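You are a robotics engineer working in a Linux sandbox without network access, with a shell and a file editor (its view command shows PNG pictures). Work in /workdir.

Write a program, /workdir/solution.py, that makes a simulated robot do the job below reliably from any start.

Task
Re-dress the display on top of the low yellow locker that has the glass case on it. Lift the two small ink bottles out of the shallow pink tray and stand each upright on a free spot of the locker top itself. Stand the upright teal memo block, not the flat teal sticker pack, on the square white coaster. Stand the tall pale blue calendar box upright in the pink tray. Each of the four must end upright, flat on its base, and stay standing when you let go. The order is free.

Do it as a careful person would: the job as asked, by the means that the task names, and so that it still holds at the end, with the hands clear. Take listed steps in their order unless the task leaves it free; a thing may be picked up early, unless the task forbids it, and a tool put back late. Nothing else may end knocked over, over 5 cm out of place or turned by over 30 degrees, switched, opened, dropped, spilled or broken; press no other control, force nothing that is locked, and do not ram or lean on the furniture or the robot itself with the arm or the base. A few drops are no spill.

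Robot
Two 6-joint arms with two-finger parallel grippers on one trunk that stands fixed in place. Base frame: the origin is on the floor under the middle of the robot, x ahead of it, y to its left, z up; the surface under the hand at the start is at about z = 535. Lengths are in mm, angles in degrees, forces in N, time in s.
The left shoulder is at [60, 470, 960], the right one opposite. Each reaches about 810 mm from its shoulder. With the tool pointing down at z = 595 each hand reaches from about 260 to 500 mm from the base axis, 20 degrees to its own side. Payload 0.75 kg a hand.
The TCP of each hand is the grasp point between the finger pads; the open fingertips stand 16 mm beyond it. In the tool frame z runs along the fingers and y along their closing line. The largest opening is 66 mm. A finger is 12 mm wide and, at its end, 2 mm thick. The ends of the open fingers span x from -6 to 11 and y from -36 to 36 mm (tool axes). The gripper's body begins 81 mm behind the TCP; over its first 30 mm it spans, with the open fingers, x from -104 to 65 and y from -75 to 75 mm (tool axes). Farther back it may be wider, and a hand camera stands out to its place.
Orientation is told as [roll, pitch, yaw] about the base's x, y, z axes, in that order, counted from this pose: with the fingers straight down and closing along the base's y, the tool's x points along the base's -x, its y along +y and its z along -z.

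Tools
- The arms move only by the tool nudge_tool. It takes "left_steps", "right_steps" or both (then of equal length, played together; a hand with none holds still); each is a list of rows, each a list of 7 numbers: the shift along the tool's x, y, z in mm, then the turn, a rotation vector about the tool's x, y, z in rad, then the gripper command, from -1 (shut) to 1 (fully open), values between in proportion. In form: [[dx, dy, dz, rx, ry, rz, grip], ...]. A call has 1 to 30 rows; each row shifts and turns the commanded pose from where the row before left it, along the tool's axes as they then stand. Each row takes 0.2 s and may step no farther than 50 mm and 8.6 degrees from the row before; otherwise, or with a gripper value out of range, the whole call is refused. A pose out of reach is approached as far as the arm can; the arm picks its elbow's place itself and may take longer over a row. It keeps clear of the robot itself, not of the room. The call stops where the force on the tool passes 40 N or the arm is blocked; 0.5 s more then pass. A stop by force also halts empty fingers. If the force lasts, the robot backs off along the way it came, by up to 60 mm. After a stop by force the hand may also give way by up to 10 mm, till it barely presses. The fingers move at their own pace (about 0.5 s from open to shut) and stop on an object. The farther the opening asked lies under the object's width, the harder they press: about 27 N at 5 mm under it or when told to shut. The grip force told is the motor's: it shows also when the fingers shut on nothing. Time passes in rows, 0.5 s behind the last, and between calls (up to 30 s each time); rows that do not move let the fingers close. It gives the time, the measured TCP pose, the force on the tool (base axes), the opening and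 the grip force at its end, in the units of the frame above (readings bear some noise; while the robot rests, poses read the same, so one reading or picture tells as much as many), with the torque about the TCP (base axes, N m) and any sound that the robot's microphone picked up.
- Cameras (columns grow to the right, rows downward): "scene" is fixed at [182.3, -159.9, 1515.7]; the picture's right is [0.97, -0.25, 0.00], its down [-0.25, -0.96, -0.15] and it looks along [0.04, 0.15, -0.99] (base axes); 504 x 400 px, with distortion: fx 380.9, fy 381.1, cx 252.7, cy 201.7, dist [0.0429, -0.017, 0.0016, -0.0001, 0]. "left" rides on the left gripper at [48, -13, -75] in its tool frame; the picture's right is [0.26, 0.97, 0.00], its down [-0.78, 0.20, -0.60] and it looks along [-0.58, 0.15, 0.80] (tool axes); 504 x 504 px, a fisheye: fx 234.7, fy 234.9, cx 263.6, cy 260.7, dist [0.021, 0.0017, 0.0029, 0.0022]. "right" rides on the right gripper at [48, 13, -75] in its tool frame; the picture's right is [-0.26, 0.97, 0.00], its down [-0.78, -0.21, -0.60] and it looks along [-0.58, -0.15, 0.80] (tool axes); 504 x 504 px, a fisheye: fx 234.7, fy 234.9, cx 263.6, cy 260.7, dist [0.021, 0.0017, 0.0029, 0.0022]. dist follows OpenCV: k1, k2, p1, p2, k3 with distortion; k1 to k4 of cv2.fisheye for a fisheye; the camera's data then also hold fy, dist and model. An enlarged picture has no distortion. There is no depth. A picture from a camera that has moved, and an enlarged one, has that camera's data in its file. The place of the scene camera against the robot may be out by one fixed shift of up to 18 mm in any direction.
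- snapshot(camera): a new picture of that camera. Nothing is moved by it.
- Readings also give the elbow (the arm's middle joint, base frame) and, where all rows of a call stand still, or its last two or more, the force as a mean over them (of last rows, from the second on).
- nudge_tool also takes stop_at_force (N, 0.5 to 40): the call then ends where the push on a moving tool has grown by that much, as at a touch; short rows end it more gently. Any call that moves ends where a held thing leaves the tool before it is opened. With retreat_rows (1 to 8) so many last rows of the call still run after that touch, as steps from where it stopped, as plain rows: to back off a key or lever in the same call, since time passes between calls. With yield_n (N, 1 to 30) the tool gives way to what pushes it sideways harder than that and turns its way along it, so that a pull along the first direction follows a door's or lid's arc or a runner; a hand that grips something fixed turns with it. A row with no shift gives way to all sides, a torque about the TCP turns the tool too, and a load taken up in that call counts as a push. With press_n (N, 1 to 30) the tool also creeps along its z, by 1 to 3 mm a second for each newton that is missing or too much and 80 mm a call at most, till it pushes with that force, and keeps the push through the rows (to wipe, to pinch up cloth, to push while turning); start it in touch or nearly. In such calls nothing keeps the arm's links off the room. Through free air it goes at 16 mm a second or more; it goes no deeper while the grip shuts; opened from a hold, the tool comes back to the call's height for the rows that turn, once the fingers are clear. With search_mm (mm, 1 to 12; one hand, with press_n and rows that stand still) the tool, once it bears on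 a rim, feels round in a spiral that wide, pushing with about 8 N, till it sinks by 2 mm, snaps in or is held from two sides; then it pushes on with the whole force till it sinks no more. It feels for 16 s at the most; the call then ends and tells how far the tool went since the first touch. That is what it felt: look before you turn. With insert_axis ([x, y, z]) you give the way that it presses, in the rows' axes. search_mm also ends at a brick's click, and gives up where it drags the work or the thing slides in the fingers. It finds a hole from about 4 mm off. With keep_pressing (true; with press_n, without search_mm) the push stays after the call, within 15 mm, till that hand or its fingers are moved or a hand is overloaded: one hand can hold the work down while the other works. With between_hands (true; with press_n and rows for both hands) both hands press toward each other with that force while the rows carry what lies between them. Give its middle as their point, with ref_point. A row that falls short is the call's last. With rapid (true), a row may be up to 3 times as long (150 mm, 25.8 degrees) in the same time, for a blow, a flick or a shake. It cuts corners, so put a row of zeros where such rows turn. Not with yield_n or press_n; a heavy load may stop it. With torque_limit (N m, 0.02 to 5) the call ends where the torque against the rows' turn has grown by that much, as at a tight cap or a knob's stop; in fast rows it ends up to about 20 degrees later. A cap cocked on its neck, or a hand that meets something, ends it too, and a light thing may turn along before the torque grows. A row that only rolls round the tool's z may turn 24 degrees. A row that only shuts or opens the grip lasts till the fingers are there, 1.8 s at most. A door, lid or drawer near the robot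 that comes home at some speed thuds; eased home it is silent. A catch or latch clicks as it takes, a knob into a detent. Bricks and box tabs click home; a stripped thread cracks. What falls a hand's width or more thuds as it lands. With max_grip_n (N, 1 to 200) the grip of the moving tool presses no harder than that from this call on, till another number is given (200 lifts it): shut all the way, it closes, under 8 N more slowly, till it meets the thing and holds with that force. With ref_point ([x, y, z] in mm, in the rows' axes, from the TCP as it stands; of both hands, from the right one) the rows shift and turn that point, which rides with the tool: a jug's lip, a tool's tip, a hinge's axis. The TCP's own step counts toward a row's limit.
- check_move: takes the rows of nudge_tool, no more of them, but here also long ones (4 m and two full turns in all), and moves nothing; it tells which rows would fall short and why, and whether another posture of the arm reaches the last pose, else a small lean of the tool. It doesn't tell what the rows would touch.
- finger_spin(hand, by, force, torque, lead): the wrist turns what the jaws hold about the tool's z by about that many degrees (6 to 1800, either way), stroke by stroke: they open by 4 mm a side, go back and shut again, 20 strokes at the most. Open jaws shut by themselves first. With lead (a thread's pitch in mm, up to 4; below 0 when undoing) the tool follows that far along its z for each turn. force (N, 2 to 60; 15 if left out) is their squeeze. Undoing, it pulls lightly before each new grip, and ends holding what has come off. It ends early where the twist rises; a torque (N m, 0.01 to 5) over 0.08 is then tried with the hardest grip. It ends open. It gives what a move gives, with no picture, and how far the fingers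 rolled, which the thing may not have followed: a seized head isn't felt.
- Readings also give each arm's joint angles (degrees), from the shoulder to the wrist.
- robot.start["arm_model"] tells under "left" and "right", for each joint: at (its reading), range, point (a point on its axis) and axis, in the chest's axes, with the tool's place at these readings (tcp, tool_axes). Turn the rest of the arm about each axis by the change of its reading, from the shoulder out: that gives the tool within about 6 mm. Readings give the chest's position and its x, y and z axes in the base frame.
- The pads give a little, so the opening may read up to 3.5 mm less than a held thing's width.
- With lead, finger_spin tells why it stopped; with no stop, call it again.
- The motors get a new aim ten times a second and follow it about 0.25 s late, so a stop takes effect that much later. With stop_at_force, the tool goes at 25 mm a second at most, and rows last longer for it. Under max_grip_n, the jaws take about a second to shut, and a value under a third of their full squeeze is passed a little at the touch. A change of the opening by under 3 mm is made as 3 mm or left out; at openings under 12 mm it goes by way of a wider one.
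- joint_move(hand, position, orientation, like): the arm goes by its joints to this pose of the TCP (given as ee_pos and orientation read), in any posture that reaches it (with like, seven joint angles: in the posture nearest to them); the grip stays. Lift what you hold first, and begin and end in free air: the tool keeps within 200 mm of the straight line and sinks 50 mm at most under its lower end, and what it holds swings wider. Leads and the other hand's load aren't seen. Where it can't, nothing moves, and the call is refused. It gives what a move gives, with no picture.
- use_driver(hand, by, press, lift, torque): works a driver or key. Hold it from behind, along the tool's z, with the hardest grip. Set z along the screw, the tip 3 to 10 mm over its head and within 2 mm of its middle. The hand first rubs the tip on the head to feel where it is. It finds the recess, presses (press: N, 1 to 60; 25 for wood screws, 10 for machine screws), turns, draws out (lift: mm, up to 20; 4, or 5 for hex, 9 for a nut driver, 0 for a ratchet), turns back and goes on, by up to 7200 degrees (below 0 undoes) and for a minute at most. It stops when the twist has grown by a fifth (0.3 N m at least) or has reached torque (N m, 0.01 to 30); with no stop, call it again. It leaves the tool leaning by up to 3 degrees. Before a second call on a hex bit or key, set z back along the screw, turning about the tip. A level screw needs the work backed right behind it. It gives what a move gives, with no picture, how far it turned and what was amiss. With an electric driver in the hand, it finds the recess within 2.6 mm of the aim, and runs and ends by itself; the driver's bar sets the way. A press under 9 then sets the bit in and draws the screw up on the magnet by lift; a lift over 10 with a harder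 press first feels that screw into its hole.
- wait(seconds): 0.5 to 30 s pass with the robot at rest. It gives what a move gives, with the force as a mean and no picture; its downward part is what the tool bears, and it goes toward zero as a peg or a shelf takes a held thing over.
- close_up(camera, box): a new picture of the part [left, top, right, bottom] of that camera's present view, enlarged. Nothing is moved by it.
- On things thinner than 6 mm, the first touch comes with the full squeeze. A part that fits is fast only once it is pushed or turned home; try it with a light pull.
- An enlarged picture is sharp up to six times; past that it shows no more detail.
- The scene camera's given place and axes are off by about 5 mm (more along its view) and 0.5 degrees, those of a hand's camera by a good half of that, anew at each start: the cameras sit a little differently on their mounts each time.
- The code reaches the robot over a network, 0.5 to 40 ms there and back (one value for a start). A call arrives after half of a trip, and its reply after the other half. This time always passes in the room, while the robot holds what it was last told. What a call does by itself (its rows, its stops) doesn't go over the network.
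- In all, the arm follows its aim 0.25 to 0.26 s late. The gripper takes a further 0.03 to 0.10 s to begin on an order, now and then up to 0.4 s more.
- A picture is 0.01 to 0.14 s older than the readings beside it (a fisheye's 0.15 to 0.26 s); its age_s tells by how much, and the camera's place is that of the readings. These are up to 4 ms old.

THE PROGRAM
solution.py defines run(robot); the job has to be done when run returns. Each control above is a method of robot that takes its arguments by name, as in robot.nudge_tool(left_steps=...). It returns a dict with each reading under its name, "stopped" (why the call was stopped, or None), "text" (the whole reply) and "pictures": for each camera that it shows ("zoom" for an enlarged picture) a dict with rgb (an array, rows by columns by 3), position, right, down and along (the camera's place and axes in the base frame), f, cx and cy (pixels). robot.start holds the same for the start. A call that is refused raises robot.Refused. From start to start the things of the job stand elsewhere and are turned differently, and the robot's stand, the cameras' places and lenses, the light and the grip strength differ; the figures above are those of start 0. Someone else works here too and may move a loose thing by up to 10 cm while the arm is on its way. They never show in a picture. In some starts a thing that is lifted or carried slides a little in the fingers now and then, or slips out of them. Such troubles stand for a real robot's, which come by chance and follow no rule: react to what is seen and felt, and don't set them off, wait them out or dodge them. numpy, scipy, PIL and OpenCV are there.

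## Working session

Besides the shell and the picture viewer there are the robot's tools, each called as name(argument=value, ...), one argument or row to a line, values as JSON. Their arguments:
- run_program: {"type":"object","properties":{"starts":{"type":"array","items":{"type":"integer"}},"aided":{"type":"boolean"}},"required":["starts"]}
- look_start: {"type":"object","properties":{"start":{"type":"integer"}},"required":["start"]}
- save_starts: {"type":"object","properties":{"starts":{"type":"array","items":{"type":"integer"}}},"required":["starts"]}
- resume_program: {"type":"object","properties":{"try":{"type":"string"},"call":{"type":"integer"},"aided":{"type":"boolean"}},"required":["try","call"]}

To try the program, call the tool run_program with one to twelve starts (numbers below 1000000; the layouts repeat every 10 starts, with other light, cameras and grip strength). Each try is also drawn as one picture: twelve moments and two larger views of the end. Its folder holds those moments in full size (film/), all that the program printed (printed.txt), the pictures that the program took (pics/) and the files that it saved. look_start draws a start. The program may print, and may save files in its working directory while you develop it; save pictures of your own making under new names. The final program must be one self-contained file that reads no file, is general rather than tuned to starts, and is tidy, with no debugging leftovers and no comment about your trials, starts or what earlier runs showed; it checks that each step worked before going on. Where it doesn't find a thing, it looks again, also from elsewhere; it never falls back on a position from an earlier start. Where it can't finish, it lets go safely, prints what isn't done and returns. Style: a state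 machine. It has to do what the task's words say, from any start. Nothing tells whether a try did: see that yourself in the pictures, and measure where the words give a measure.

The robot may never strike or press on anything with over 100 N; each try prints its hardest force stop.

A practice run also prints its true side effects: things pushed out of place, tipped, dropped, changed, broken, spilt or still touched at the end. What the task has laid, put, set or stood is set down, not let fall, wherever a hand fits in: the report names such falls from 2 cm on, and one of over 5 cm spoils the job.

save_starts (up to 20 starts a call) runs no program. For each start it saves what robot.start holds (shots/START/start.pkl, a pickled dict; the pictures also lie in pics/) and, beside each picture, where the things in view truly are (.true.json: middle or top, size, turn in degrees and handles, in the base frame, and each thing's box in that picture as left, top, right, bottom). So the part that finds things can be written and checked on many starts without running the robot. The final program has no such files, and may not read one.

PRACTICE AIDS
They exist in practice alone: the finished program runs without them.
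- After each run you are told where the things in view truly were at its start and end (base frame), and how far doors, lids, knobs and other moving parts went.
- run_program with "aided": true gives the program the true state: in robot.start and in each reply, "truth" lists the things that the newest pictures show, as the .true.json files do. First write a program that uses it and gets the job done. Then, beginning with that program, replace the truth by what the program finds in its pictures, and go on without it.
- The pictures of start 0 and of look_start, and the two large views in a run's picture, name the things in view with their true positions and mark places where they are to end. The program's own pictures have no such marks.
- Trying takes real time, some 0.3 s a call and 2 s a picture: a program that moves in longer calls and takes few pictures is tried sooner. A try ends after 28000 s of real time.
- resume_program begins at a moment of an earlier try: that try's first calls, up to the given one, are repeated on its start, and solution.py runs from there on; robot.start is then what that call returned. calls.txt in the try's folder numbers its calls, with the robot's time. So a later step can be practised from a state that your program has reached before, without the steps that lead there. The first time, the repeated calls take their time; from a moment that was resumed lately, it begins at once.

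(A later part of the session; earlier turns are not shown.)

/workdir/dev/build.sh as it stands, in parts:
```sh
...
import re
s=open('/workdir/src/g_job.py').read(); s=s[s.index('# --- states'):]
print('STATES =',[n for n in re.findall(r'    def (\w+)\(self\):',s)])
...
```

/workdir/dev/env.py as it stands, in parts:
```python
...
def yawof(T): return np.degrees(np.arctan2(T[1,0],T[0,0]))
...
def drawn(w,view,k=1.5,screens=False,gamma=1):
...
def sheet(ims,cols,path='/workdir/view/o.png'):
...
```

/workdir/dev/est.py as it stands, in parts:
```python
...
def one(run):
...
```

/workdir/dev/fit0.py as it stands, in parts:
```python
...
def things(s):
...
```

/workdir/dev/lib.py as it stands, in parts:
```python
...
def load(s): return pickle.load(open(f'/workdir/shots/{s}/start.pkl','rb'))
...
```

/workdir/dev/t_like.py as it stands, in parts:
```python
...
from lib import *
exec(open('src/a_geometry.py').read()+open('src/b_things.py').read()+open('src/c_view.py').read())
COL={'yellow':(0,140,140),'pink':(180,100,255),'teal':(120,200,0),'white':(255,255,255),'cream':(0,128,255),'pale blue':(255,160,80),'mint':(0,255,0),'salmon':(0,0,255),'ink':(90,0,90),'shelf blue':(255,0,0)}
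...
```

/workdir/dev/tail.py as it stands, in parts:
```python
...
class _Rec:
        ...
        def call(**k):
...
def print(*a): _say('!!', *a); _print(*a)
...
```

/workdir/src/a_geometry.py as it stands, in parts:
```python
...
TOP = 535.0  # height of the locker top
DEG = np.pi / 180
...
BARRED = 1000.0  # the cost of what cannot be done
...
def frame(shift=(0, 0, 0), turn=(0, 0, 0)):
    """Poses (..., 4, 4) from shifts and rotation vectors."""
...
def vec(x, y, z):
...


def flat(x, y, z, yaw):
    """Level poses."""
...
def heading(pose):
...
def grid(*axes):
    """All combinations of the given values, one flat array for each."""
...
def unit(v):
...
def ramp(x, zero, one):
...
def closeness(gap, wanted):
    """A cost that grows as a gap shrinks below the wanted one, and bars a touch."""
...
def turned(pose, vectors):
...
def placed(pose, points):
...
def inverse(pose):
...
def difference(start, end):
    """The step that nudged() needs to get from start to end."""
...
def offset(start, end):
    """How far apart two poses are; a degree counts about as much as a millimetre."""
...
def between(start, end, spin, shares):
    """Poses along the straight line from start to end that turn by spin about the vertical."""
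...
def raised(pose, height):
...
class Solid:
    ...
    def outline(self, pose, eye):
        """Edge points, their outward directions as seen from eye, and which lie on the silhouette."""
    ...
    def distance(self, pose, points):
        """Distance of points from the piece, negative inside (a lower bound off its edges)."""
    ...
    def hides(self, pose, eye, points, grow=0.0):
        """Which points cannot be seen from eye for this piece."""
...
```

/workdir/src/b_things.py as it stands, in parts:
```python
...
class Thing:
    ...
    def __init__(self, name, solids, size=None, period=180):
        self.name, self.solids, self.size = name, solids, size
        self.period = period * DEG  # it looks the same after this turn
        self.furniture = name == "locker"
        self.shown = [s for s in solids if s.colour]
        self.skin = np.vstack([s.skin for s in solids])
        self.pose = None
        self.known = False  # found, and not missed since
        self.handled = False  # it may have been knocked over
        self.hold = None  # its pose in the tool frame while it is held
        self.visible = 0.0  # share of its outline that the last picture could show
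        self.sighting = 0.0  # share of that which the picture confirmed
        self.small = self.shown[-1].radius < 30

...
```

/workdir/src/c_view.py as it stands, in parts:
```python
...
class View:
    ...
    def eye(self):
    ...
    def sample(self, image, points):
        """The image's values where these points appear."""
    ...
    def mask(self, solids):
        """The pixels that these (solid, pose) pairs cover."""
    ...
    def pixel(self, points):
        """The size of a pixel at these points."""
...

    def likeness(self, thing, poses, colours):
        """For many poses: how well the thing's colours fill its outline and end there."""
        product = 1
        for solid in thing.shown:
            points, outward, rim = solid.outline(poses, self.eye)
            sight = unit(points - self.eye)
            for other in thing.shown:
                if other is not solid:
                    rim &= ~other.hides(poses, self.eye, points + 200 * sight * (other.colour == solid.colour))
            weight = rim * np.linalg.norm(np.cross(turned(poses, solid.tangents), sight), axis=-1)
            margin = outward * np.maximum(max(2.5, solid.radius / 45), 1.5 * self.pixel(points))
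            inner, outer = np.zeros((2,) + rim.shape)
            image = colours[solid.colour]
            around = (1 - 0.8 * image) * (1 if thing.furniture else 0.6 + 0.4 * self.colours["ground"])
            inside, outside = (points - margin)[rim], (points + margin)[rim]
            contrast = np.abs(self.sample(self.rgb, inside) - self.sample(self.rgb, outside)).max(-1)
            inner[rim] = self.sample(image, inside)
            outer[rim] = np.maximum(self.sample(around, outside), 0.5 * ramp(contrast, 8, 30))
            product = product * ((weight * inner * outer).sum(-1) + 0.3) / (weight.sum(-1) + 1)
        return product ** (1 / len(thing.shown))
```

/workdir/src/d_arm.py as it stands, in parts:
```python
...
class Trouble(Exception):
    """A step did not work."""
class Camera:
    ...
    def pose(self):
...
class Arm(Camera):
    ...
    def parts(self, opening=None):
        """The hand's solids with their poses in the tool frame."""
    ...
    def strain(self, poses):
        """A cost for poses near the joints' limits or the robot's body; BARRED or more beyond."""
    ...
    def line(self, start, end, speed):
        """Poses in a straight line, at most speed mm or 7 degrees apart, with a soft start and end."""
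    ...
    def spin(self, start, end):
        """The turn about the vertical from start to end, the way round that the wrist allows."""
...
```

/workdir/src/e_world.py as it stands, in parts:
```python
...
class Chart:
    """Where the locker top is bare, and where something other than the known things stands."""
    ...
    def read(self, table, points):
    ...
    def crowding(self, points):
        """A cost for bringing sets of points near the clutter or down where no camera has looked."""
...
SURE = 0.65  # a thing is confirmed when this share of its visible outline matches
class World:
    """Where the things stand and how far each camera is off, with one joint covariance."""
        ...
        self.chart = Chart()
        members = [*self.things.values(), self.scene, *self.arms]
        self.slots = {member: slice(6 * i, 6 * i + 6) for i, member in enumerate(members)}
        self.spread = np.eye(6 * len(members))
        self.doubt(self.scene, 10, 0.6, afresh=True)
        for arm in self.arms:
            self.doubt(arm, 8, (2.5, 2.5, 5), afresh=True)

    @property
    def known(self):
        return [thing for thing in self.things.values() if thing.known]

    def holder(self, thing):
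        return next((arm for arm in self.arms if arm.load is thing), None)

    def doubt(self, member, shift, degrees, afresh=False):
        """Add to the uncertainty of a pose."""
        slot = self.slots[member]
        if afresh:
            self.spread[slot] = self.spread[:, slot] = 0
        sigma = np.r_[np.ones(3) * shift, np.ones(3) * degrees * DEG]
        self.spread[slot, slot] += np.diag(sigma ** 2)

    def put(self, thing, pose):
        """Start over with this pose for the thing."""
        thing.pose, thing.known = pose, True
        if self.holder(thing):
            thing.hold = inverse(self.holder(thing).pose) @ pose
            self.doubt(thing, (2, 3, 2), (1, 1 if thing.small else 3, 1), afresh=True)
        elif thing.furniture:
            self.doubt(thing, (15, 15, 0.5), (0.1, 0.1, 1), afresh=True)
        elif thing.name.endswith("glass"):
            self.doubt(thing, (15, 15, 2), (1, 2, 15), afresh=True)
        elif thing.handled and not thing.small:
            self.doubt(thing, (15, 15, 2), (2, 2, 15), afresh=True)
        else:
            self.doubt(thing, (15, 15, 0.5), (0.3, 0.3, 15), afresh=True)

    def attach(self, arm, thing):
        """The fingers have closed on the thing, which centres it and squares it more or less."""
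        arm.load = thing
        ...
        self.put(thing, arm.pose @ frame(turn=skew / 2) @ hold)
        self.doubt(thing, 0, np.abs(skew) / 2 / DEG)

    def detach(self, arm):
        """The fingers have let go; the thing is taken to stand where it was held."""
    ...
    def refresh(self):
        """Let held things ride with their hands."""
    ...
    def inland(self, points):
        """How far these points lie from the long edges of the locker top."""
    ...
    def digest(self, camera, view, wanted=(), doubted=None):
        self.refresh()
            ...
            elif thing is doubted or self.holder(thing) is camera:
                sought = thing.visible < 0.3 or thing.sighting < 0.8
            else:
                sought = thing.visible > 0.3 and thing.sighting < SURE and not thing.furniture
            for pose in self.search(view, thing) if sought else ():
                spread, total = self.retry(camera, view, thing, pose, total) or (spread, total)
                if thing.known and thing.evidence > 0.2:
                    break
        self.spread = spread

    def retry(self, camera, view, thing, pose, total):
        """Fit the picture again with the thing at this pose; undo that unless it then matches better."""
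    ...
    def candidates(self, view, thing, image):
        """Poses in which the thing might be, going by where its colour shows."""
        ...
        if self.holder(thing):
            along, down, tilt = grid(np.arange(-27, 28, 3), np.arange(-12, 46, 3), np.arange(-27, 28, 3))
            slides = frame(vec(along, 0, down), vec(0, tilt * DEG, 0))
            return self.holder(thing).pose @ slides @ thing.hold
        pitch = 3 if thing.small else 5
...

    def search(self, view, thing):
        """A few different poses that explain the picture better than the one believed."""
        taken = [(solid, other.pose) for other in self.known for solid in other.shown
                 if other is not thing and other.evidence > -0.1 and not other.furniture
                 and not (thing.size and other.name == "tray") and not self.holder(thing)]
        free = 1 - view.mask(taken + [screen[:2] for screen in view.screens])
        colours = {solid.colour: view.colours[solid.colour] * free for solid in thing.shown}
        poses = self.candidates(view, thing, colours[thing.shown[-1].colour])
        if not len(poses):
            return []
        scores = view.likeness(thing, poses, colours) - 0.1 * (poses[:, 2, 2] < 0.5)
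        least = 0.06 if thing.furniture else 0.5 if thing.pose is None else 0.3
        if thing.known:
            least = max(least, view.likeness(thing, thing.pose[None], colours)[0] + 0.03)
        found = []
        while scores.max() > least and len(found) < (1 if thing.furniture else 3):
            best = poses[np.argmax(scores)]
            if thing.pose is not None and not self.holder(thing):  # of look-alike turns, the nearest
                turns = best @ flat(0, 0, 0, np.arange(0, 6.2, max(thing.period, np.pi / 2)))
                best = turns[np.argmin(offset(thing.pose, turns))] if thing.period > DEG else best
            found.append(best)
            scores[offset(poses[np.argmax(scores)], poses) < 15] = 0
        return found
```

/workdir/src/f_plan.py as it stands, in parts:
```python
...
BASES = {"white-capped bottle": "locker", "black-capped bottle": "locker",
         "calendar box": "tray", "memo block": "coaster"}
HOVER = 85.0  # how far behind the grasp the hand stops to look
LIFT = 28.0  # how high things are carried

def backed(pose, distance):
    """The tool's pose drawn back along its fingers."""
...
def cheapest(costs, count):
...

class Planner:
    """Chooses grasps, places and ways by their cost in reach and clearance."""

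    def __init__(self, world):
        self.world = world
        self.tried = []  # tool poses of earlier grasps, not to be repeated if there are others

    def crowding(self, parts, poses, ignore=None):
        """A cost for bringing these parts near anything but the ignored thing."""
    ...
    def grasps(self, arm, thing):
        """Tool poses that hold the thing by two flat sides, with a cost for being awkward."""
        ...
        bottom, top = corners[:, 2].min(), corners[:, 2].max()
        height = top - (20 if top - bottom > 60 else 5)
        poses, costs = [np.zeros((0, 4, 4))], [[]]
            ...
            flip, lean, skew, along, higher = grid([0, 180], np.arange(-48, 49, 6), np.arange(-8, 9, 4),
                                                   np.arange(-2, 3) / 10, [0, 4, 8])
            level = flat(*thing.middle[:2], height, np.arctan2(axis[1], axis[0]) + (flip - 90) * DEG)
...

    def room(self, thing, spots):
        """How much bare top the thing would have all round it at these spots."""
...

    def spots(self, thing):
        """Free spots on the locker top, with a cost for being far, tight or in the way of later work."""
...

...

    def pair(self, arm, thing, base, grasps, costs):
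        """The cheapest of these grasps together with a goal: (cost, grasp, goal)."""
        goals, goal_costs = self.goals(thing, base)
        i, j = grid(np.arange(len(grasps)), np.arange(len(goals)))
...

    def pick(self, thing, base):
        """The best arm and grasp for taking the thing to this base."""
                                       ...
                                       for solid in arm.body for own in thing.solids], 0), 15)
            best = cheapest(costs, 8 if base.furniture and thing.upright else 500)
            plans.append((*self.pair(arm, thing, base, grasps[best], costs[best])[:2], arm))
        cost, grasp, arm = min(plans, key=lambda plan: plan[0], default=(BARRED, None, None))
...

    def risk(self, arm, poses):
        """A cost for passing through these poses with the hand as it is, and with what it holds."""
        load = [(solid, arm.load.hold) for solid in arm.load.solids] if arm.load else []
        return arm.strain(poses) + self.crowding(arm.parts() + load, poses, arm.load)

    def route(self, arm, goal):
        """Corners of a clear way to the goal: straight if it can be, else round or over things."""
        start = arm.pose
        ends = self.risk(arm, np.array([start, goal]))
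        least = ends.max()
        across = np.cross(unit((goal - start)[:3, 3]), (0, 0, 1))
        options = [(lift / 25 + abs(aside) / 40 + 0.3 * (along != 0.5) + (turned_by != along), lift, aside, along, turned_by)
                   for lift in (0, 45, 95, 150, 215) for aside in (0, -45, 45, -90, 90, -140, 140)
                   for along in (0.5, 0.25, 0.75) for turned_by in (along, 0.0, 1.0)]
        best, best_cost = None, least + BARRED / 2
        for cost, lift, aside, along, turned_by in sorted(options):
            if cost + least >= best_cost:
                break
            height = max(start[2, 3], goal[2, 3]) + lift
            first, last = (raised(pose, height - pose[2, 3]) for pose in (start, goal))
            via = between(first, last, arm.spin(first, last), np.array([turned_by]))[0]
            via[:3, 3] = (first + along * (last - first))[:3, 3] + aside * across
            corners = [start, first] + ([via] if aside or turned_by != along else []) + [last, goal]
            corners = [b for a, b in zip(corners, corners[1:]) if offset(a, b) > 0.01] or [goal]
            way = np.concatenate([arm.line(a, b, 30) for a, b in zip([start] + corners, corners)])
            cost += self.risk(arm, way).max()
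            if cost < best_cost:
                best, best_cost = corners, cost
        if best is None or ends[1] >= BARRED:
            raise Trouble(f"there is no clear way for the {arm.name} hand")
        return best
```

View /workdir/view/o.png

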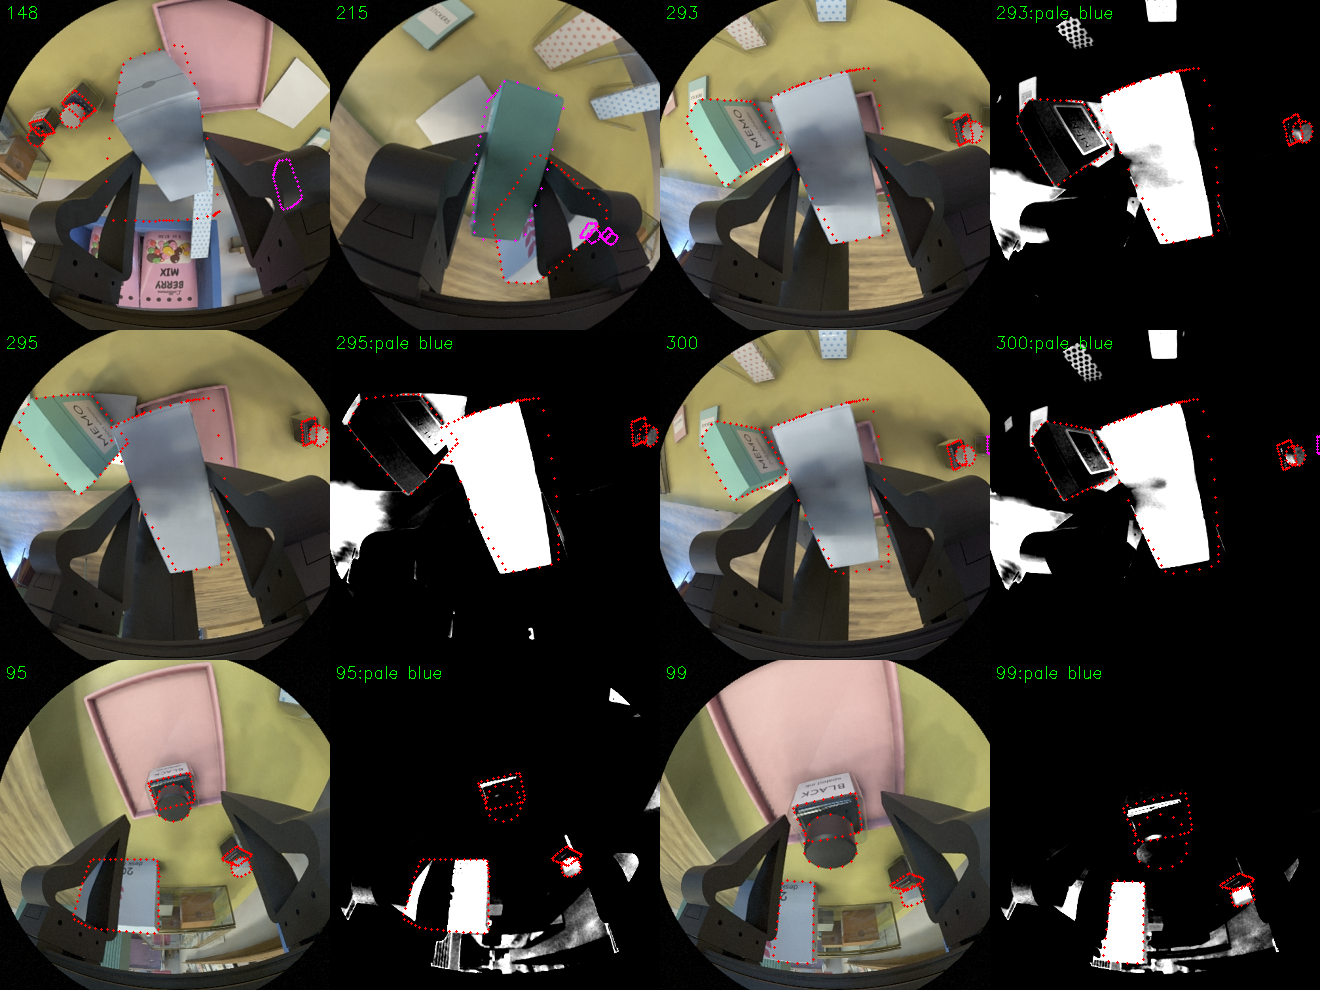

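```bash
cd /workdir && python3 - <<'EOF'
def sub(path, a, b, cnt=1):
    s=open(path).read(); assert a in s, (path,a); open(path,'w').write(s.replace(a,b,cnt))
C='src/c_view.py'; W='src/e_world.py'
s=open(C).read(); a=s.index('    def likeness(self')
s=s[:a]+'''    def likeness(self, thing, poses, free):
        """For many poses: how well the thing's colours fill its outline and end there, in the free pixels."""
        product = 1
        for solid in thing.shown:
            points, outward, rim = solid.outline(poses, self.eye)
            sight = unit(points - self.eye)
            for other in thing.shown:
                if other is not solid:
                    rim &= ~other.hides(poses, self.eye, points)
            weight = rim * np.linalg.norm(np.cross(turned(poses, solid.tangents), sight), axis=-1)
            margin = outward * np.maximum(max(2.5, solid.radius / 45), 1.5 * self.pixel(points))
            colour = self.colours[solid.colour]
            around = (1 - 0.8 * colour) * (1 if thing.furniture else 0.6 + 0.4 * self.colours["ground"])
            inner, outer = (self.sample(np.dstack([self.rgb, image]), side[rim])
                            for image, side in ((colour, points - margin), (around, points + margin)))
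            contrast = ramp(np.abs(inner - outer)[:, :3].max(1), 8, 30)
            fit = np.zeros(rim.shape)
            fit[rim] = inner[:, 3] * np.maximum(outer[:, 3], 0.5 * contrast)
            fit[rim] += (0.25 - fit[rim]) * (1 - self.sample(free, points[rim]))
            product = product * ((weight * fit).sum(-1) + 0.3) / (weight.sum(-1) + 1)
        return product ** (1 / len(thing.shown))
'''
open(C,'w').write(s)
sub(W,'''        free = 1 - view.mask(taken + [screen[:2] for screen in view.screens])
        colours = {solid.colour: view.colours[solid.colour] * free for solid in thing.shown}
        poses = self.candidates(view, thing, colours[thing.shown[-1].colour])
''','''        free = view.inside * cv2.erode(1 - view.mask(taken + [screen[:2] for screen in view.screens]), None)
        poses = self.candidates(view, thing, view.colours[thing.shown[-1].colour] * free)
''')
sub(W,'view.likeness(thing, poses, colours)','view.likeness(thing, poses, free)')
sub(W,'view.likeness(thing, thing.pose[None], colours)','view.likeness(thing, thing.pose[None], free)')
sub(W,'''                sought = thing.visible > 0.3 and thing.sighting < SURE and not thing.furniture''','''                sought = thing.evidence < -0.06 and not thing.furniture''')
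EOF
cat > dev/dbg.py <<'EOF'
"""dbg.py run call...: print searches of the replay at these calls"""
src=open('/workdir/dev/est.py').read().split("if __name__")[0]; exec(src)
want=set(map(int,sys.argv[2:])); N=[0]; D6=np.array([1,1,1,57,57,57])
_look=World.look; _retry=World.retry; _search=World.search
def look(w,*a):
    import inspect; N[0]=inspect.stack()[1].frame.f_locals['n']
    if N[0]>max(want): sys.exit()
    _look(w,*a)
    if N[0] in want: print('#',N[0],*['hold %s %d/%d'%(difference(np.eye(4),inverse(x.load.hold))*D6,100*x.load.sighting,100*x.load.visible) for x in w.arms if x.load])
def search(w,v,t):
    r=_search(w,v,t)
    if N[0] in want: print('  search',t.name,'%d/%d'%(100*t.sighting,100*t.visible),len(r),difference(np.eye(4),inverse(t.hold))*D6 if w.holder(t) else '')
    return r
def retry(w,c,v,t,p,tot):
    f=w.fit; res=[]
    def fit(*a):
        r=f(*a); res.append((t.sighting,t.visible,t.pose)); return r
    w.fit=fit; r=_retry(w,c,v,t,p,tot); del w.fit
    sh=(lambda p:difference(np.eye(4),inverse(p)@c.pose)*D6) if w.holder(t) else lambda p:np.r_[p[:3,3],yawof(p),p[2,2]]
    if N[0] in want: print('   retry',sh(p),'->',sh(res[0][2]),'%d/%d'%(100*res[0][0],100*res[0][1]),r is not None)
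    return r
World.look,World.search,World.retry=look,search,retry
one(glob.glob('/workdir/runs/'+sys.argv[1])[0])
EOF
python3 dev/dbg.py 010_start9 143 146 148 213 215 288 293 295 300
```

```text
# 143 hold [-11.3   0.7  88.5   0.9 160.8  -5.5] 100/70
  search tray 3/54 3 
   retry [335. -35. 535.  24.   1.] -> [340.  -36.4 535.   18.3   1. ] 85/45 True
   retry [300. -50. 535.  16.   1.] -> [338.  -37.3 535.1  18.2   1. ] 90/43 False
   retry [340.   5. 535. -68.   1.] -> [342.4   5.8 535.  -72.2   1. ] 25/58 False
  search calendar box 28/70 3 [-11.8   0.7  88.    0.9 162.3  -5.4]
   retry [-10.9   2.9 122.2   1.1 165.3  -5.5] -> [-14.9   2.1 121.3  -0.  163.2  -3.4] 26/60 False
   retry [-29.    0.4  76.1   0.1 144.4  -5.1] -> [-32.    1.6  74.   -1.1 142.7  -4.5] 65/71 True
   retry [ -11.1    2.9  120.9   -1.9 -177.8    5.7] -> [ -14.     4.   121.4   -0.6 -178.6    4.8] 40/54 False
# 146 hold [-32.    1.6  74.   -1.1 142.7  -4.5] 65/71
  search calendar box 65/71 3 [-31.9   1.6  74.2  -1.1 142.2  -5. ]
   retry [-37.7   2.1  81.1  -1.2 139.2  -4.9] -> [-37.5   2.6  79.8  -0.9 139.6  -4.3] 55/71 False
   retry [-56.1   1.9  75.1  -1.9 121.3  -4.4] -> [-56.1   1.   75.5  -1.7 121.   -4.5] 50/64 False
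   retry [-26.5   5.  124.8  -0.5 157.1  -5.5] -> [-26.3   3.8 124.6  -1.  157.7  -5. ] 34/57 False
# 148 hold [-31.9   1.6  74.2  -1.1 142.2  -5. ] 65/71
# 213 hold [  0.4   3.3  82.6 170.6  -1.2  27.6] 90/50
  search memo block 45/50 0 [  0.1   3.2  83.2 170.6  -1.3  28.8]
# 215 hold [  0.1   3.2  83.2 170.6  -1.3  28.8] 45/50
  search teal sticker pack 0/15 0 
# 288
  search calendar box 44/60 3 [ 15.3   9.5  87.3 178.1  -1.1  14. ]
   retry [ 15.3   9.6  96.3 178.7  -1.2  -0. ] -> [ 13.5   6.7  97.8 178.5  -1.    1. ] 65/64 True
   retry [ 32.7   9.3  82.6 177.3  -1.2 -23.4] -> [ 35.5   5.1  84.  176.5  -1.6 -24. ] 42/56 False
   retry [ 15.3   9.5  87.3 177.1  -1.1  23.3] -> [ 16.6  10.3  86.9 177.2  -1.8  20.4] 47/56 False
# 293 hold [ 13.5   6.7  97.8 178.5  -1.    1. ] 65/64
  search calendar box 62/54 0 [ 13.3   6.5  98.5 178.3  -0.9   0.8]
# 295 hold [ 13.3   6.5  98.5 178.3  -0.9   0.8] 62/54
  search calendar box 57/70 1 [ 13.7   6.2  98.2 178.3  -0.9   2.4]
   retry [ 13.7   6.7 104.1 178.3  -1.    2.3] -> [ 13.7   2.6 105.  177.9  -0.9   2.4] 80/72 True
  search pink sticker pack 27/42 3 
   retry [460. 360. 535. 104.   1.] -> [462.2 367.5 535.  104.9   1. ] 90/38 True
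   retry [450. 370. 535.  16.   1.] -> [450.2 374.5 535.   14.7   1. ] 80/38 False
   retry [465. 365. 535. 120.   1.] -> [462.3 368.2 535.  106.2   1. ] 90/38 False
# 300 hold [ 13.7   2.6 105.  177.9  -0.9   2.4] 80/70
```

```bash
cd /workdir && python3 - <<'EOF'
def sub(path, a, b, cnt=1):
    s=open(path).read(); assert a in s, (path,a); open(path,'w').write(s.replace(a,b,cnt))
W='src/e_world.py'
sub('src/b_things.py','''        self.visible = 0.0 ''','''        self.sure_hold = None  # the last such pose that was beyond doubt
        self.visible = 0.0 ''')
sub(W,'''        self.doubt(thing, 0, np.abs(skew) / 2 / DEG)
''','''        self.doubt(thing, 0, np.abs(skew) / 2 / DEG)
        thing.sure_hold = thing.hold
''')
sub(W,'''                    break
        self.spread = spread
''','''                    break
            if self.holder(thing) is camera and thing.sighting >= 0.8:
                thing.sure_hold = thing.hold
        self.spread = spread
''')
sub(W,'@ slides @ thing.hold','@ slides @ thing.sure_hold')
s=open('dev/dbg.py').read()
s=s.replace("res.append((t.sighting,t.visible,t.pose)); return r","res.append((t.sighting,t.visible,t.pose)); N[0] in want and t.size and IM.append(drawn(w,v,.87,gamma=.75)) ; sheet(IM[:6],3) if IM else 0; return r").replace("want=set","IM=[]; want=set")
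open('dev/dbg.py','w').write(s)
EOF
python3 dev/dbg.py 010_start9 146 215 293 295 300
```

```text
  search tray 3/54 3 
   retry [335. -35. 535.  24.   1.] -> [340.  -36.4 535.   18.3   1. ] 85/45 True
   retry [300. -50. 535.  16.   1.] -> [338.  -37.3 535.1  18.2   1. ] 90/43 False
   retry [340.   5. 535. -68.   1.] -> [342.4   5.8 535.  -72.2   1. ] 25/58 False
  search calendar box 28/70 3 [-11.8   0.7  88.    0.9 162.3  -5.4]
   retry [-27.2   0.1  74.5   0.2 145.9  -5.2] -> [-32.    4.9  73.5   0.2 149.1  -4. ] 59/74 False
   retry [-25.5   3.4 124.8   0.8 157.8  -5.4] -> [-30.    6.3 124.    0.8 156.   -3.9] 21/46 False
   retry [ -10.2    2.4  115.6   -2.3 -170.3    5.3] -> [ -13.6    4.4  119.    -1.5 -170.5    3.7] 25/53 False
# 146 hold [-11.8   0.7  88.    0.9 162.3  -5.4] 28/70
  search memo block 45/50 0 [  0.1   3.2  83.2 170.6  -1.3  28.8]
# 215 hold [  0.1   3.2  83.2 170.6  -1.3  28.8] 45/50
  search calendar box 44/60 3 [ 15.3   9.5  87.3 178.1  -1.1  14. ]
   retry [ 13.8   0.5 105.4 178.5  -0.4   9.9] -> [ 13.2  -0.7 105.3 178.4  -2.4  10.5] 88/60 True
# 293 hold [ 13.2  -0.7 105.3 178.4  -2.4  10.5] 88/60
# 295 hold [ 13.   -0.5 105.7 178.5  -2.9  10.1] 81/53
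  search pink sticker pack 18/42 3 
   retry [460. 360. 535. 104.   1.] -> [462.3 367.5 535.  105.    1. ] 90/38 True
   retry [450. 370. 535.  16.   1.] -> [450.3 374.4 535.   14.8   1. ] 80/38 False
   retry [465. 365. 535. 120.   1.] -> [462.5 368.2 535.  106.2   1. ] 90/38 False
# 300 hold [ 13.4  -0.6 107.4 178.8  -2.4   6. ] 84/63
```

View /workdir/view/o.png

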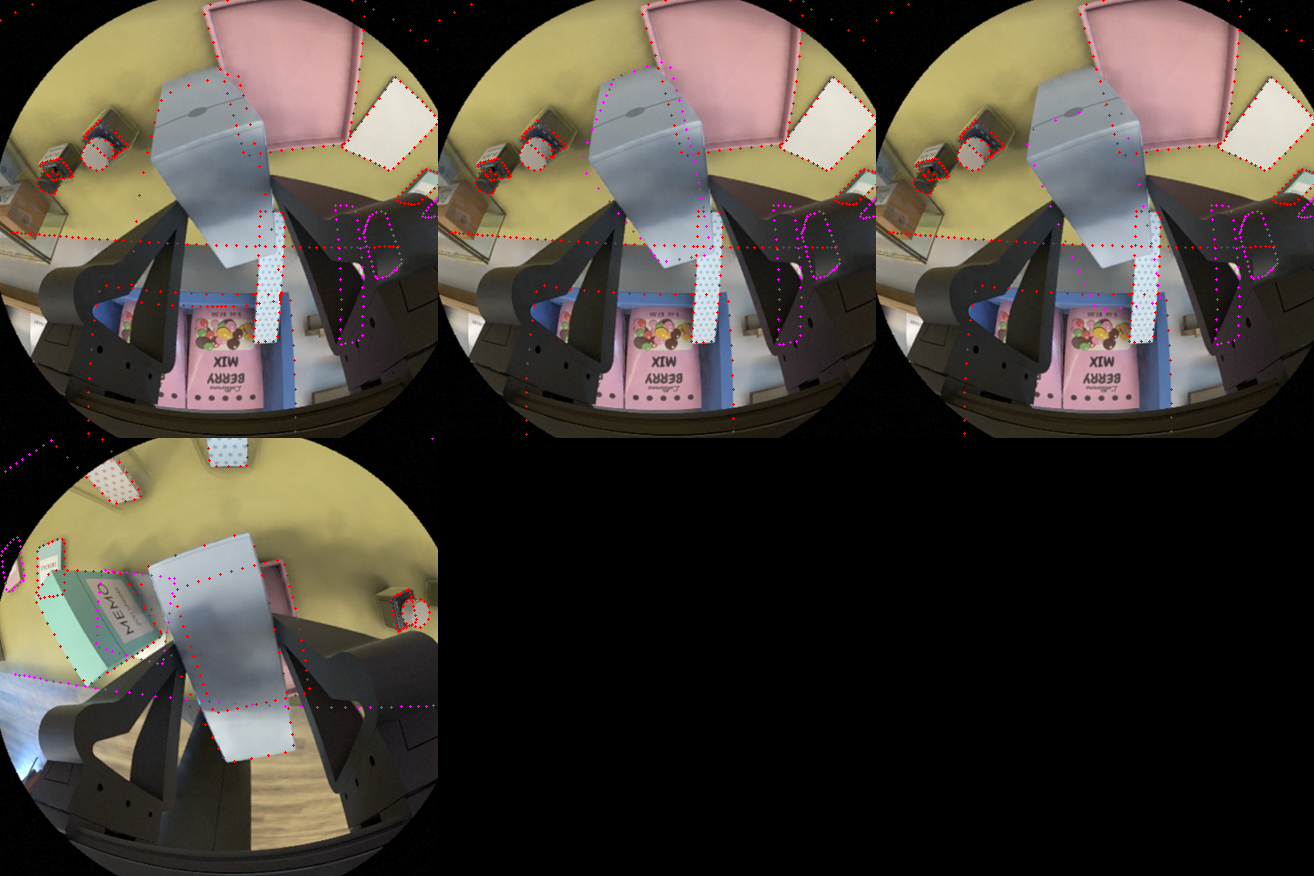

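```bash
cd /workdir && python3 - <<'EOF'
def sub(path, a, b, cnt=1):
    s=open(path).read(); assert a in s, (path,a); open(path,'w').write(s.replace(a,b,cnt))
W='src/e_world.py'; P='src/f_plan.py'; J='src/g_job.py'
sub(W,'''self.doubt(thing, (2, 3, 2), (1, 1 if thing.small else 3, 1), afresh=True)''','''self.doubt(thing, (2, 3, 2), 1 if thing.small else 3, afresh=True)''')
s=open(W).read(); a=s.index('            along, down, tilt = grid('); b=s.index('            return self.holder(thing).pose @ slides')
s=s[:a]+'''            along, down, pitch, roll = grid(np.arange(-24, 25, 4), np.arange(-12, 45, 4),
                                            np.arange(-28, 29, 4), [-10, -5, 0, 5, 10])
            slides = frame(vec(along, 0, down), vec(roll, pitch, 0) * DEG)
'''+s[b:]
open(W,'w').write(s)

# ---- planner
sub(P,'LIFT = 28.0','LIFT = 32.0')
sub(P,'''height = top - (20 if top - bottom > 60 else 5)''','''height = top - (26 if top - bottom > 60 else 6)''')
sub(P,'''np.arange(-2, 3) / 10, [0, 4, 8])''','''np.arange(-2, 3) / 10, [0, 4, 9])''')
s=open(P).read(); a=s.index('    def spots(self'); b=s.index('    def pair(self')
s=s[:a]+'''    def spots(self, arm, thing):
        """Free spots on the locker top, with a cost for being far, tight or in the way of later work."""
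        world = self.world
        spots = world.chart.cells[::4, ::4].reshape(-1, 3)
        spots = spots[placed(inverse(world.things["locker"].pose), spots)[:, 0] < OVERHUNG]
        room = self.room(thing, spots)
        cost = 10 * ramp(room, 50, 12) ** 2 + BARRED * (room < 12)
        reach = np.linalg.norm((spots - arm.shoulder)[:, :2], axis=1)
        cost += 3 * ramp(reach, 450, 560) + BARRED * (reach > 590)
        home = world.things[BASES[thing.name]]
        aim = thing if self.hurried or home.furniture or not home.known else home
        cost += np.linalg.norm(spots - aim.pose[:3, 3], axis=1) / (25 if self.hurried else 100)
        lanes = np.linspace(vec(*thing.pose[:2, 3], TOP), spots, 9)[1:]
        cost += 4 * ramp(self.room(thing, lanes, LIFT).min(0), 10, -30)
        for name in ("calendar box", "memo block"):
            other, base = world.things[name], world.things[BASES[name]]
            if other is not thing and other.known and base.known:
                lane = np.linspace(other.pose[:3, 3], base.pose[:3, 3], 12)
                cost += 4 * ramp(np.linalg.norm(spots[:, None] - lane, axis=2).min(1), 120, 50)
        best = cheapest(cost, 150)
        return spots[best], cost[best]

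    def goals(self, arm, thing, base):
        """Upright poses for the thing on this base, with their costs."""
        if base.furniture:
            spots, costs = self.spots(arm, thing)
            index, yaw = grid(np.arange(len(spots)), heading(thing.pose) + np.arange(0, 360, 30) * DEG)
            return frame(spots[index], vec(0, 0, yaw)), costs[index]
        yaw = np.arange(0, 360, 180 if base.name == "tray" else 45) * DEG
        return base.pose @ flat(0, 0, 4, yaw), 0.5 * np.abs(np.sin(2 * yaw))

'''+s[b:]
a=s.index('    def room(self'); b=s.index('    def spots(self')
s=s[:a]+'''    def room(self, thing, spots, height=0):
        """How much free space the thing would have all round it at this height over these spots."""
        world = self.world
        room = [world.chart.read(world.chart.to_clutter if height else world.chart.to_doubt, spots),
                world.inland(spots) - 15]
        room += [other.solids[0].distance(other.pose, spots + (0, 0, 2)) for other in world.known
                 if other is not thing and not other.furniture and other.top > TOP + height]
        return np.min(room, 0) - np.hypot(*thing.size[:2]) / 2

'''+s[b:]
s=s.replace('self.goals(thing, base)','self.goals(arm, thing, base)')
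s=s.replace('''LIFT = 32.0  # how high things are carried
''','''LIFT = 32.0  # how high things are carried: over the tray's rim, and no real fall if they slip
OVERHUNG = 80.0  # from this far behind the middle of the top, the shelf is too near
''')
s=s.replace('''not to be repeated if there are others
''','''not to be repeated if there are others
        self.hurried = False  # the held thing is to be put down as near by as can be
''')
s=s.replace('''            best = cheapest(costs, 8 if base.furniture and thing.upright else 500)
''','''            best = cheapest(costs, 500)
            if base.furniture:  # there are many spots, so a few unlike grasps will do
                best = best[unlike(grasps[best], 12)[:24]]
''')
s=s.replace('''class Planner:''','''def unlike(poses, apart):
    """The numbers of the poses that are this far apart from all that were taken before them."""
    taken, left = [], np.arange(len(poses))
    while len(left):
        taken.append(left[0])
        left = left[offset(poses[left[0]], poses[left]) > apart]
    return taken


class Planner:''')
a=s.index('    def risk(self')
s=s[:a]+'''    def risk(self, arm, poses):
        """A cost for passing through these poses with the hand as it is, and with what it holds."""
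        load = [(solid, arm.load.hold) for solid in arm.load.solids] if arm.load else []
        cost = arm.strain(poses) + self.crowding(arm.parts() + load, poses, arm.load)
        if arm.load:
            cost += closeness(self.world.inland((poses @ arm.load.hold)[:, :3, 3]) - 12, 35)
        return cost

    def route(self, arm, goal):
        """Corners of a clear way to the goal: straight if it can be, else round or over things."""
        start = arm.pose
        ends = self.risk(arm, np.array([start, goal]))
        across = np.cross(unit((goal - start)[:3, 3]), (0, 0, 1))
        options = sorted(
            (lift / (8 if arm.load else 25) + abs(aside) / 40 + 0.3 * (along != 0.5) + (share != along),
             lift, aside, along, share)
            for lift in (0, 45, 95, 150, 215) for aside in (0, -45, 45, -90, 90, -140, 140)
            for along in (0.5, 0.25, 0.75) for share in (along, 0.0, 1.0))
        best, best_cost = None, ends.max() + BARRED / 2
        for cost, lift, aside, along, share in options:
            if cost + ends.max() >= best_cost:
                break
            height = max(start[2, 3], goal[2, 3]) + lift
            first, last = (raised(pose, height - pose[2, 3]) for pose in (start, goal))
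            via = between(first, last, arm.spin(first, last), np.array([share]))[0]
            via[:3, 3] = (first + along * (last - first))[:3, 3] + aside * across
            corners = [start, first] + ([via] if aside or share != along else []) + [last, goal]
            corners = [b for a, b in zip(corners, corners[1:]) if offset(a, b) > 0.01] or [goal]
            way = np.concatenate([arm.line(a, b, 30) for a, b in zip([start] + corners, corners)])
            cost += self.risk(arm, way).max()
            if cost < best_cost:
                best, best_cost = corners, cost
        if best is None or ends[1] >= BARRED:
            raise Trouble(f"there is no clear way for the {arm.name} hand")
        return best
'''
open(P,'w').write(s)
sub('src/b_things.py','''    @property
    def upright(self):''','''    @property
    def bottom(self):
        return placed(self.pose, self.skin)[:, 2].min()

    @property
    def top(self):
        return placed(self.pose, self.skin)[:, 2].max()

    @property
    def upright(self):''')
EOF
python3 dev/dbg.py 010_start9 146 215 293; cat dev/t_plan.py
```

```text
  search tray 3/54 3 
   retry [335. -35. 535.  24.   1.] -> [340.  -36.4 535.   18.3   1. ] 85/45 True
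   retry [300. -50. 535.  16.   1.] -> [338.  -37.3 535.1  18.2   1. ] 90/43 False
   retry [340.   5. 535. -68.   1.] -> [342.4   5.8 535.  -72.2   1. ] 25/58 False
  search calendar box 28/70 3 [-11.8   0.7  88.    0.9 162.3  -5.5]
   retry [-18.6   0.1 124.   -0.1 161.    1.5] -> [-25.7  -1.5 123.1   0.9 157.9   9.1] 100/60 True
# 146 hold [-25.7  -1.5 123.1   0.9 157.9   9.1] 100/60
  search memo block 50/50 3 [  0.    2.9  83.3 170.6  -0.7  28.9]
   retry [   0.4    3.1   82.5 -173.2   -1.9  -28.2] -> [   9.8    2.9   85.4 -172.9   -1.5  -29.5] 25/36 False
   retry [  -1.6    2.8   86.  -169.4   -2.9  -46.1] -> [   6.4    5.5   90.7 -168.7   -5.4  -46.1] 18/27 False
   retry [ 10.9   2.7  72.7 177.3  -1.7 -14.7] -> [ 16.9   3.1  71.3 176.4  -1.7 -22.7] 58/42 False
# 215 hold [  0.    2.9  83.3 170.6  -0.7  28.9] 50/50
  search calendar box 23/56 3 [ 16.1   0.8  85.3 178.1   1.1  17.3]
   retry [  8.9   0.  112.3 177.1  -0.3  25.4] -> [ 10.5   0.1 113.1 177.1  -2.3  23. ] 100/50 True
# 293 hold [ 10.5   0.1 113.1 177.1  -2.3  23. ] 100/50
exec(open('/workdir/dev/env.py').read())
def world(s):
    st=load(s); w=World(Fake(st)); L=LAY[str(s%10)]; top=[t for t in L if 'top' in t][0]['top']; nb=0
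    for x in L:
        n=NAMES.get(x['name'])
        if n=='bottle': n=('white','black')[nb]+'-capped bottle'; nb+=1
        if n: w.put(w.things[n],flat(*x['centre'][:2],x['foot_top_z'][0],x['yaw']*DEG))
    for n,c in (('teal sticker pack',(13,356)),('pink sticker pack',(41,473)),('tall glass',(90,225)),('low glass',(120,116)),('locker',(40,-7))):
        w.put(w.things[n],flat(top[0]+c[0],top[1]+c[1],TOP,0))
    C=Chart.cells; free=(C[...,1]>top[1]-240)|(np.abs(C[...,0]-top[0]-40)>105)
    w.chart.to_clutter=4*cv2.distanceTransform(free.astype(np.uint8),cv2.DIST_L2,3); w.chart.to_doubt=w.chart.to_clutter; w.chart.to_unknown=w.chart.to_clutter*0+999
    for a in w.arms: a.read=frame((300,450*a.side,850))@TOOL_DOWN
    return w
if __name__=='__main__':
  for s in range(10):
    w=world(s); P=Planner(w); out=[]
    for n in BASES:
        t,b=w.things[n],w.things[BASES[n]]; t0=time.time(); cost,arm,g=P.pick(t,b)
        if cost>=BARRED: out.append(n[:3]+' NONE'); continue
        r1=P.route(arm,backed(g,HOVER+40)); arm.read=g; arm.opening=40; w.attach(arm,t); arm.read=raised(g,LIFT); w.refresh()
        goal=P.pair(arm,t,b,arm.pose[None],np.zeros(1))[2]; end=goal@inverse(t.hold)
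        r2=P.route(arm,raised(end,LIFT)); arm.read=end; w.detach(arm); arm.read=backed(end,100); arm.opening=66
        h=inverse(t.pose)@end
        out.append('%s %s c%.0f lean%.0f skew%.0f r%d,%d z%d %.0fs'%(n[:3],arm.name[0],cost,np.degrees(np.arccos(-g[2,2])),np.degrees(np.arcsin(g[2,1])),len(r1),len(r2),max(c[2,3] for c in r2)-end[2,3],time.time()-t0)+(' %s'%goal[:2,3] if b.furniture else ''))
    print(s,' | '.join(out))
```

```bash
cd /workdir && SZ=440 COLS=3 python3 dev/show2.py 010_start9 215@130,90,300 215:teal@130,90,300 213@130,90,300 219@130,90,300 219:teal@130,90,300 213:teal@130,90,300; python3 dev/t_plan.py
```

```text
0 whi r c3 lean6 skew0 r2,2 z36 1s [ 454. -300.] | bla r c10 lean6 skew0 r2,2 z36 1s [278. -44.] | cal r c2 lean18 skew0 r2,2 z32 0s | mem l c2 lean6 skew0 r2,2 z32 0s
1 whi r c15 lean4 skew4 r2,2 z36 1s [ 342. -236.] | bla r c20 lean13 skew4 r2,3 z80 2s [ 326. -316.] | cal r c1 lean0 skew0 r2,2 z32 0s | mem l c2 lean12 skew0 r2,2 z32 0s
2 whi r c14 lean0 skew0 r2,3 z36 1s [ 486. -268.] | bla r c15 lean12 skew0 r2,3 z36 1s [ 454. -156.] | cal r c1 lean6 skew0 r2,2 z32 0s | mem l c1 lean12 skew0 r2,2 z32 0s
3 whi r c21 lean6 skew0 r2,3 z131 3s [ 470. -332.] | bla r c18 lean18 skew0 r2,3 z36 1s [ 326. -316.] | cal r c0 lean0 skew0 r2,2 z32 0s | mem l c3 lean12 skew0 r2,3 z32 0s
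4 whi r c4 lean6 skew0 r2,2 z36 1s [ 358. -252.] | bla r c22 lean18 skew0 r2,3 z36 1s [ 326. -188.] | cal r c5 lean0 skew0 r2,2 z32 1s | mem l c6 lean24 skew0 r2,3 z32 0s
5 whi r c18 leannan skew0 r2,4 z81 3s [ 470. -268.] | bla r c26 lean6 skew0 r2,4 z81 4s [ 454. -332.] | cal r c0 lean6 skew0 r2,2 z32 0s | mem l c2 lean6 skew0 r2,3 z32 0s
6 whi r c10 lean6 skew0 r2,2 z36 1s [ 422. -220.] | bla r c13 lean18 skew0 r2,2 z35 1s [278. -28.] | cal r c1 lean6 skew0 r2,3 z32 1s | mem l c3 lean12 skew0 r2,2 z32 0s
7 whi r c10 lean18 skew0 r2,2 z36 1s [ 470. -332.] | bla r c3 lean6 skew0 r2,2 z36 1s [ 326. -124.] | cal r c2 lean18 skew0 r2,2 z32 0s | mem l c1 lean6 skew0 r2,2 z32 0s
8 whi r c9 lean0 skew0 r2,3 z36 1s [ 422. -220.] | bla r c4 lean12 skew0 r2,2 z36 1s [ 310. -300.] | cal r c3 lean6 skew0 r2,3 z77 2s | mem l c13 lean18 skew-4 r2,3 z32 1s
9 whi r c4 lean6 skew0 r2,2 z36 1s [ 358. -204.] | bla r c14 lean18 skew0 r2,3 z36 0s [ 422. -300.] | cal r c12 lean18 skew-4 r2,2 z32 0s | mem l c19 lean18 skew4 r2,3 z32 0s/workdir/dev/t_plan.py:24: RuntimeWarning: invalid value encountered in arccos
  out.append('%s %s c%.0f lean%.0f skew%.0f r%d,%d z%d %.0fs'%(n[:3],arm.name[0],cost,np.degrees(np.arccos(-g[2,2])),np.degrees(np.arcsin(g[2,1])),len(r1),len(r2),max(c[2,3] for c in r2)-end[2,3],time.time()-t0)+(' %s'%goal[:2,3] if b.furniture else ''))
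```

View /workdir/view/o.png

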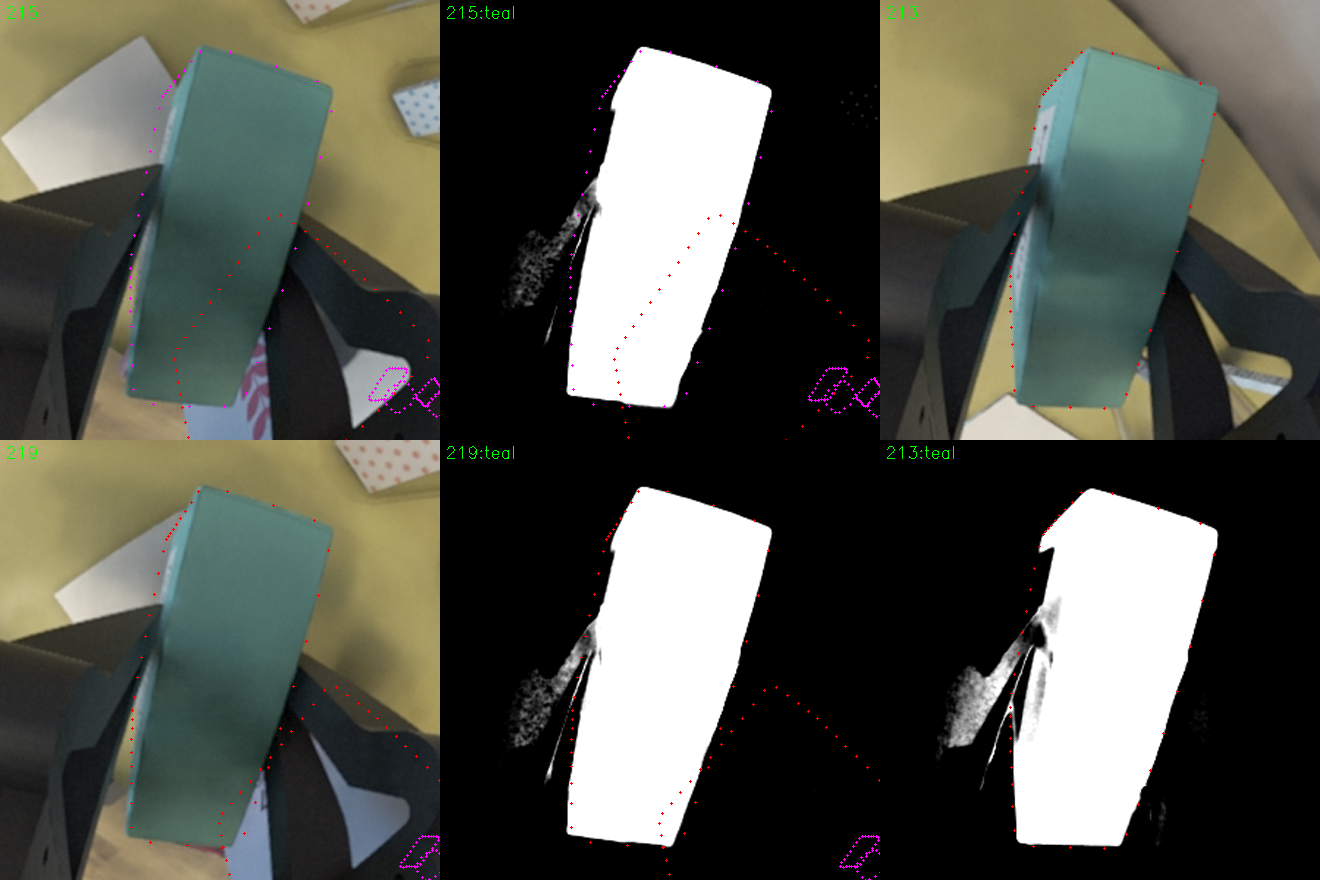

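```bash
cd /workdir && python3 - <<'EOF'
W='src/e_world.py'
s=open(W).read(); a=s.index('    def search(self')
s=s[:a]+'''    def search(self, view, thing):
        """Poses worth trying: the one believed, then a few unlike ones that explain the picture better."""
        if thing.known and thing.sighting > 0.2:
            yield thing.pose
        taken = [(solid, other.pose) for other in self.known for solid in other.shown
                 if other is not thing and other.evidence > -0.1 and not other.furniture
                 and not (thing.size and other.name == "tray") and not self.holder(thing)]
        free = view.inside * cv2.erode(1 - view.mask(taken + [screen[:2] for screen in view.screens]), None)
        poses = self.candidates(view, thing, view.colours[thing.shown[-1].colour] * free)
        if not len(poses):
            return
        scores = view.likeness(thing, poses, free) - 0.1 * (poses[:, 2, 2] < 0.5)
        least = 0.06 if thing.furniture else 0.5 if thing.pose is None else 0.3
        if thing.known:
            least = max(least, view.likeness(thing, thing.pose[None], free)[0] + 0.03)
        for _ in range(1 if thing.furniture else 3):
            if scores.max() <= least:
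                return
            best = poses[np.argmax(scores)]
            scores[offset(best, poses) < 15] = 0
            if thing.pose is not None and thing.period > DEG:  # of look-alike turns, the nearest
                turns = best @ flat(0, 0, 0, np.arange(0, 6.2, thing.period))
                best = turns[np.argmin(offset(thing.pose, turns))]
            yield best
'''
s=s.replace('''                if thing.known and thing.evidence > 0.2:
''','''                if thing.known and thing.beyond_doubt:
''')
s=s.replace('''sought = thing.visible < 0.3 or thing.sighting < 0.8''','''sought = not thing.beyond_doubt''')
s=s.replace('''is camera and thing.sighting >= 0.8:''','''is camera and thing.beyond_doubt:''')
open(W,'w').write(s)
B='src/b_things.py'; s=open(B).read()
s=s.replace('''    @property
    def evidence(self):''','''    @property
    def beyond_doubt(self):
        return self.visible >= 0.25 and self.sighting >= 0.8

    @property
    def evidence(self):''')
open(B,'w').write(s)
s=open('dev/dbg.py').read()
a=s.index('def search('); b=s.index('def retry(')
s=s[:a]+'''def search(w,v,t):
    if N[0] in want: print('  search',t.name,'%d/%d'%(100*t.sighting,100*t.visible),difference(np.eye(4),inverse(t.hold))*D6 if w.holder(t) else '')
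    return _search(w,v,t)
'''+s[b:]
open('dev/dbg.py','w').write(s)
EOF
cat > dev/t_map.py <<'EOF'
src=open('/workdir/dev/t_plan.py').read().split("if __name__")[0]; exec(src)
ims=[]
def px(p): return (int((380-p[1])*.55+0),int((660-p[0])*.55))
for s in range(10):
    w=world(s); P=Planner(w); im=np.full((260,520,3),255,np.uint8)
    for t in w.known:
        for so in t.solids[:2] if not t.small else t.solids[:1]:
            h=cv2.convexHull(np.array([px(p) for p in placed(t.pose,so.corners)],np.int32)); cv2.polylines(im,[h],True,(0,0,0) if t.top>TOP+20 else (200,120,200),1)
    for c in Chart.cells[::2,::2][w.chart.to_clutter[::2,::2]==0]: cv2.circle(im,px(c),0,(128,128,128))
    for n,col in zip(BASES,((0,0,255),(255,0,0),(0,160,0),(160,160,0))):
        t,b=w.things[n],w.things[BASES[n]]; cost,arm,g=P.pick(t,b)
        if cost>=BARRED: continue
        arm.read=g; arm.opening=40; w.attach(arm,t); arm.read=raised(g,LIFT); w.refresh()
        goal=P.pair(arm,t,b,arm.pose[None],np.zeros(1))[2]; end=goal@inverse(t.hold); r=P.route(arm,raised(end,LIFT))
        cv2.polylines(im,[np.array([px((c@t.hold)[:3,3]) for c in [g]+r])],False,col,1); cv2.circle(im,px(goal[:3,3]),10,col,1)
        cv2.putText(im,'%s%d z%d'%(arm.name[0],cost,max(c[2,3] for c in r)-end[2,3]),(5+100*list(BASES).index(n),252),0,.45,col,1)
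        arm.read=end; w.detach(arm); arm.read=backed(end,100); arm.opening=66
    cv2.putText(im,str(s),(5,15),0,.5,(0,0,0),1); ims.append(im)
sheet(ims,3)
EOF
python3 dev/t_map.py
```

```text
(no output)
```

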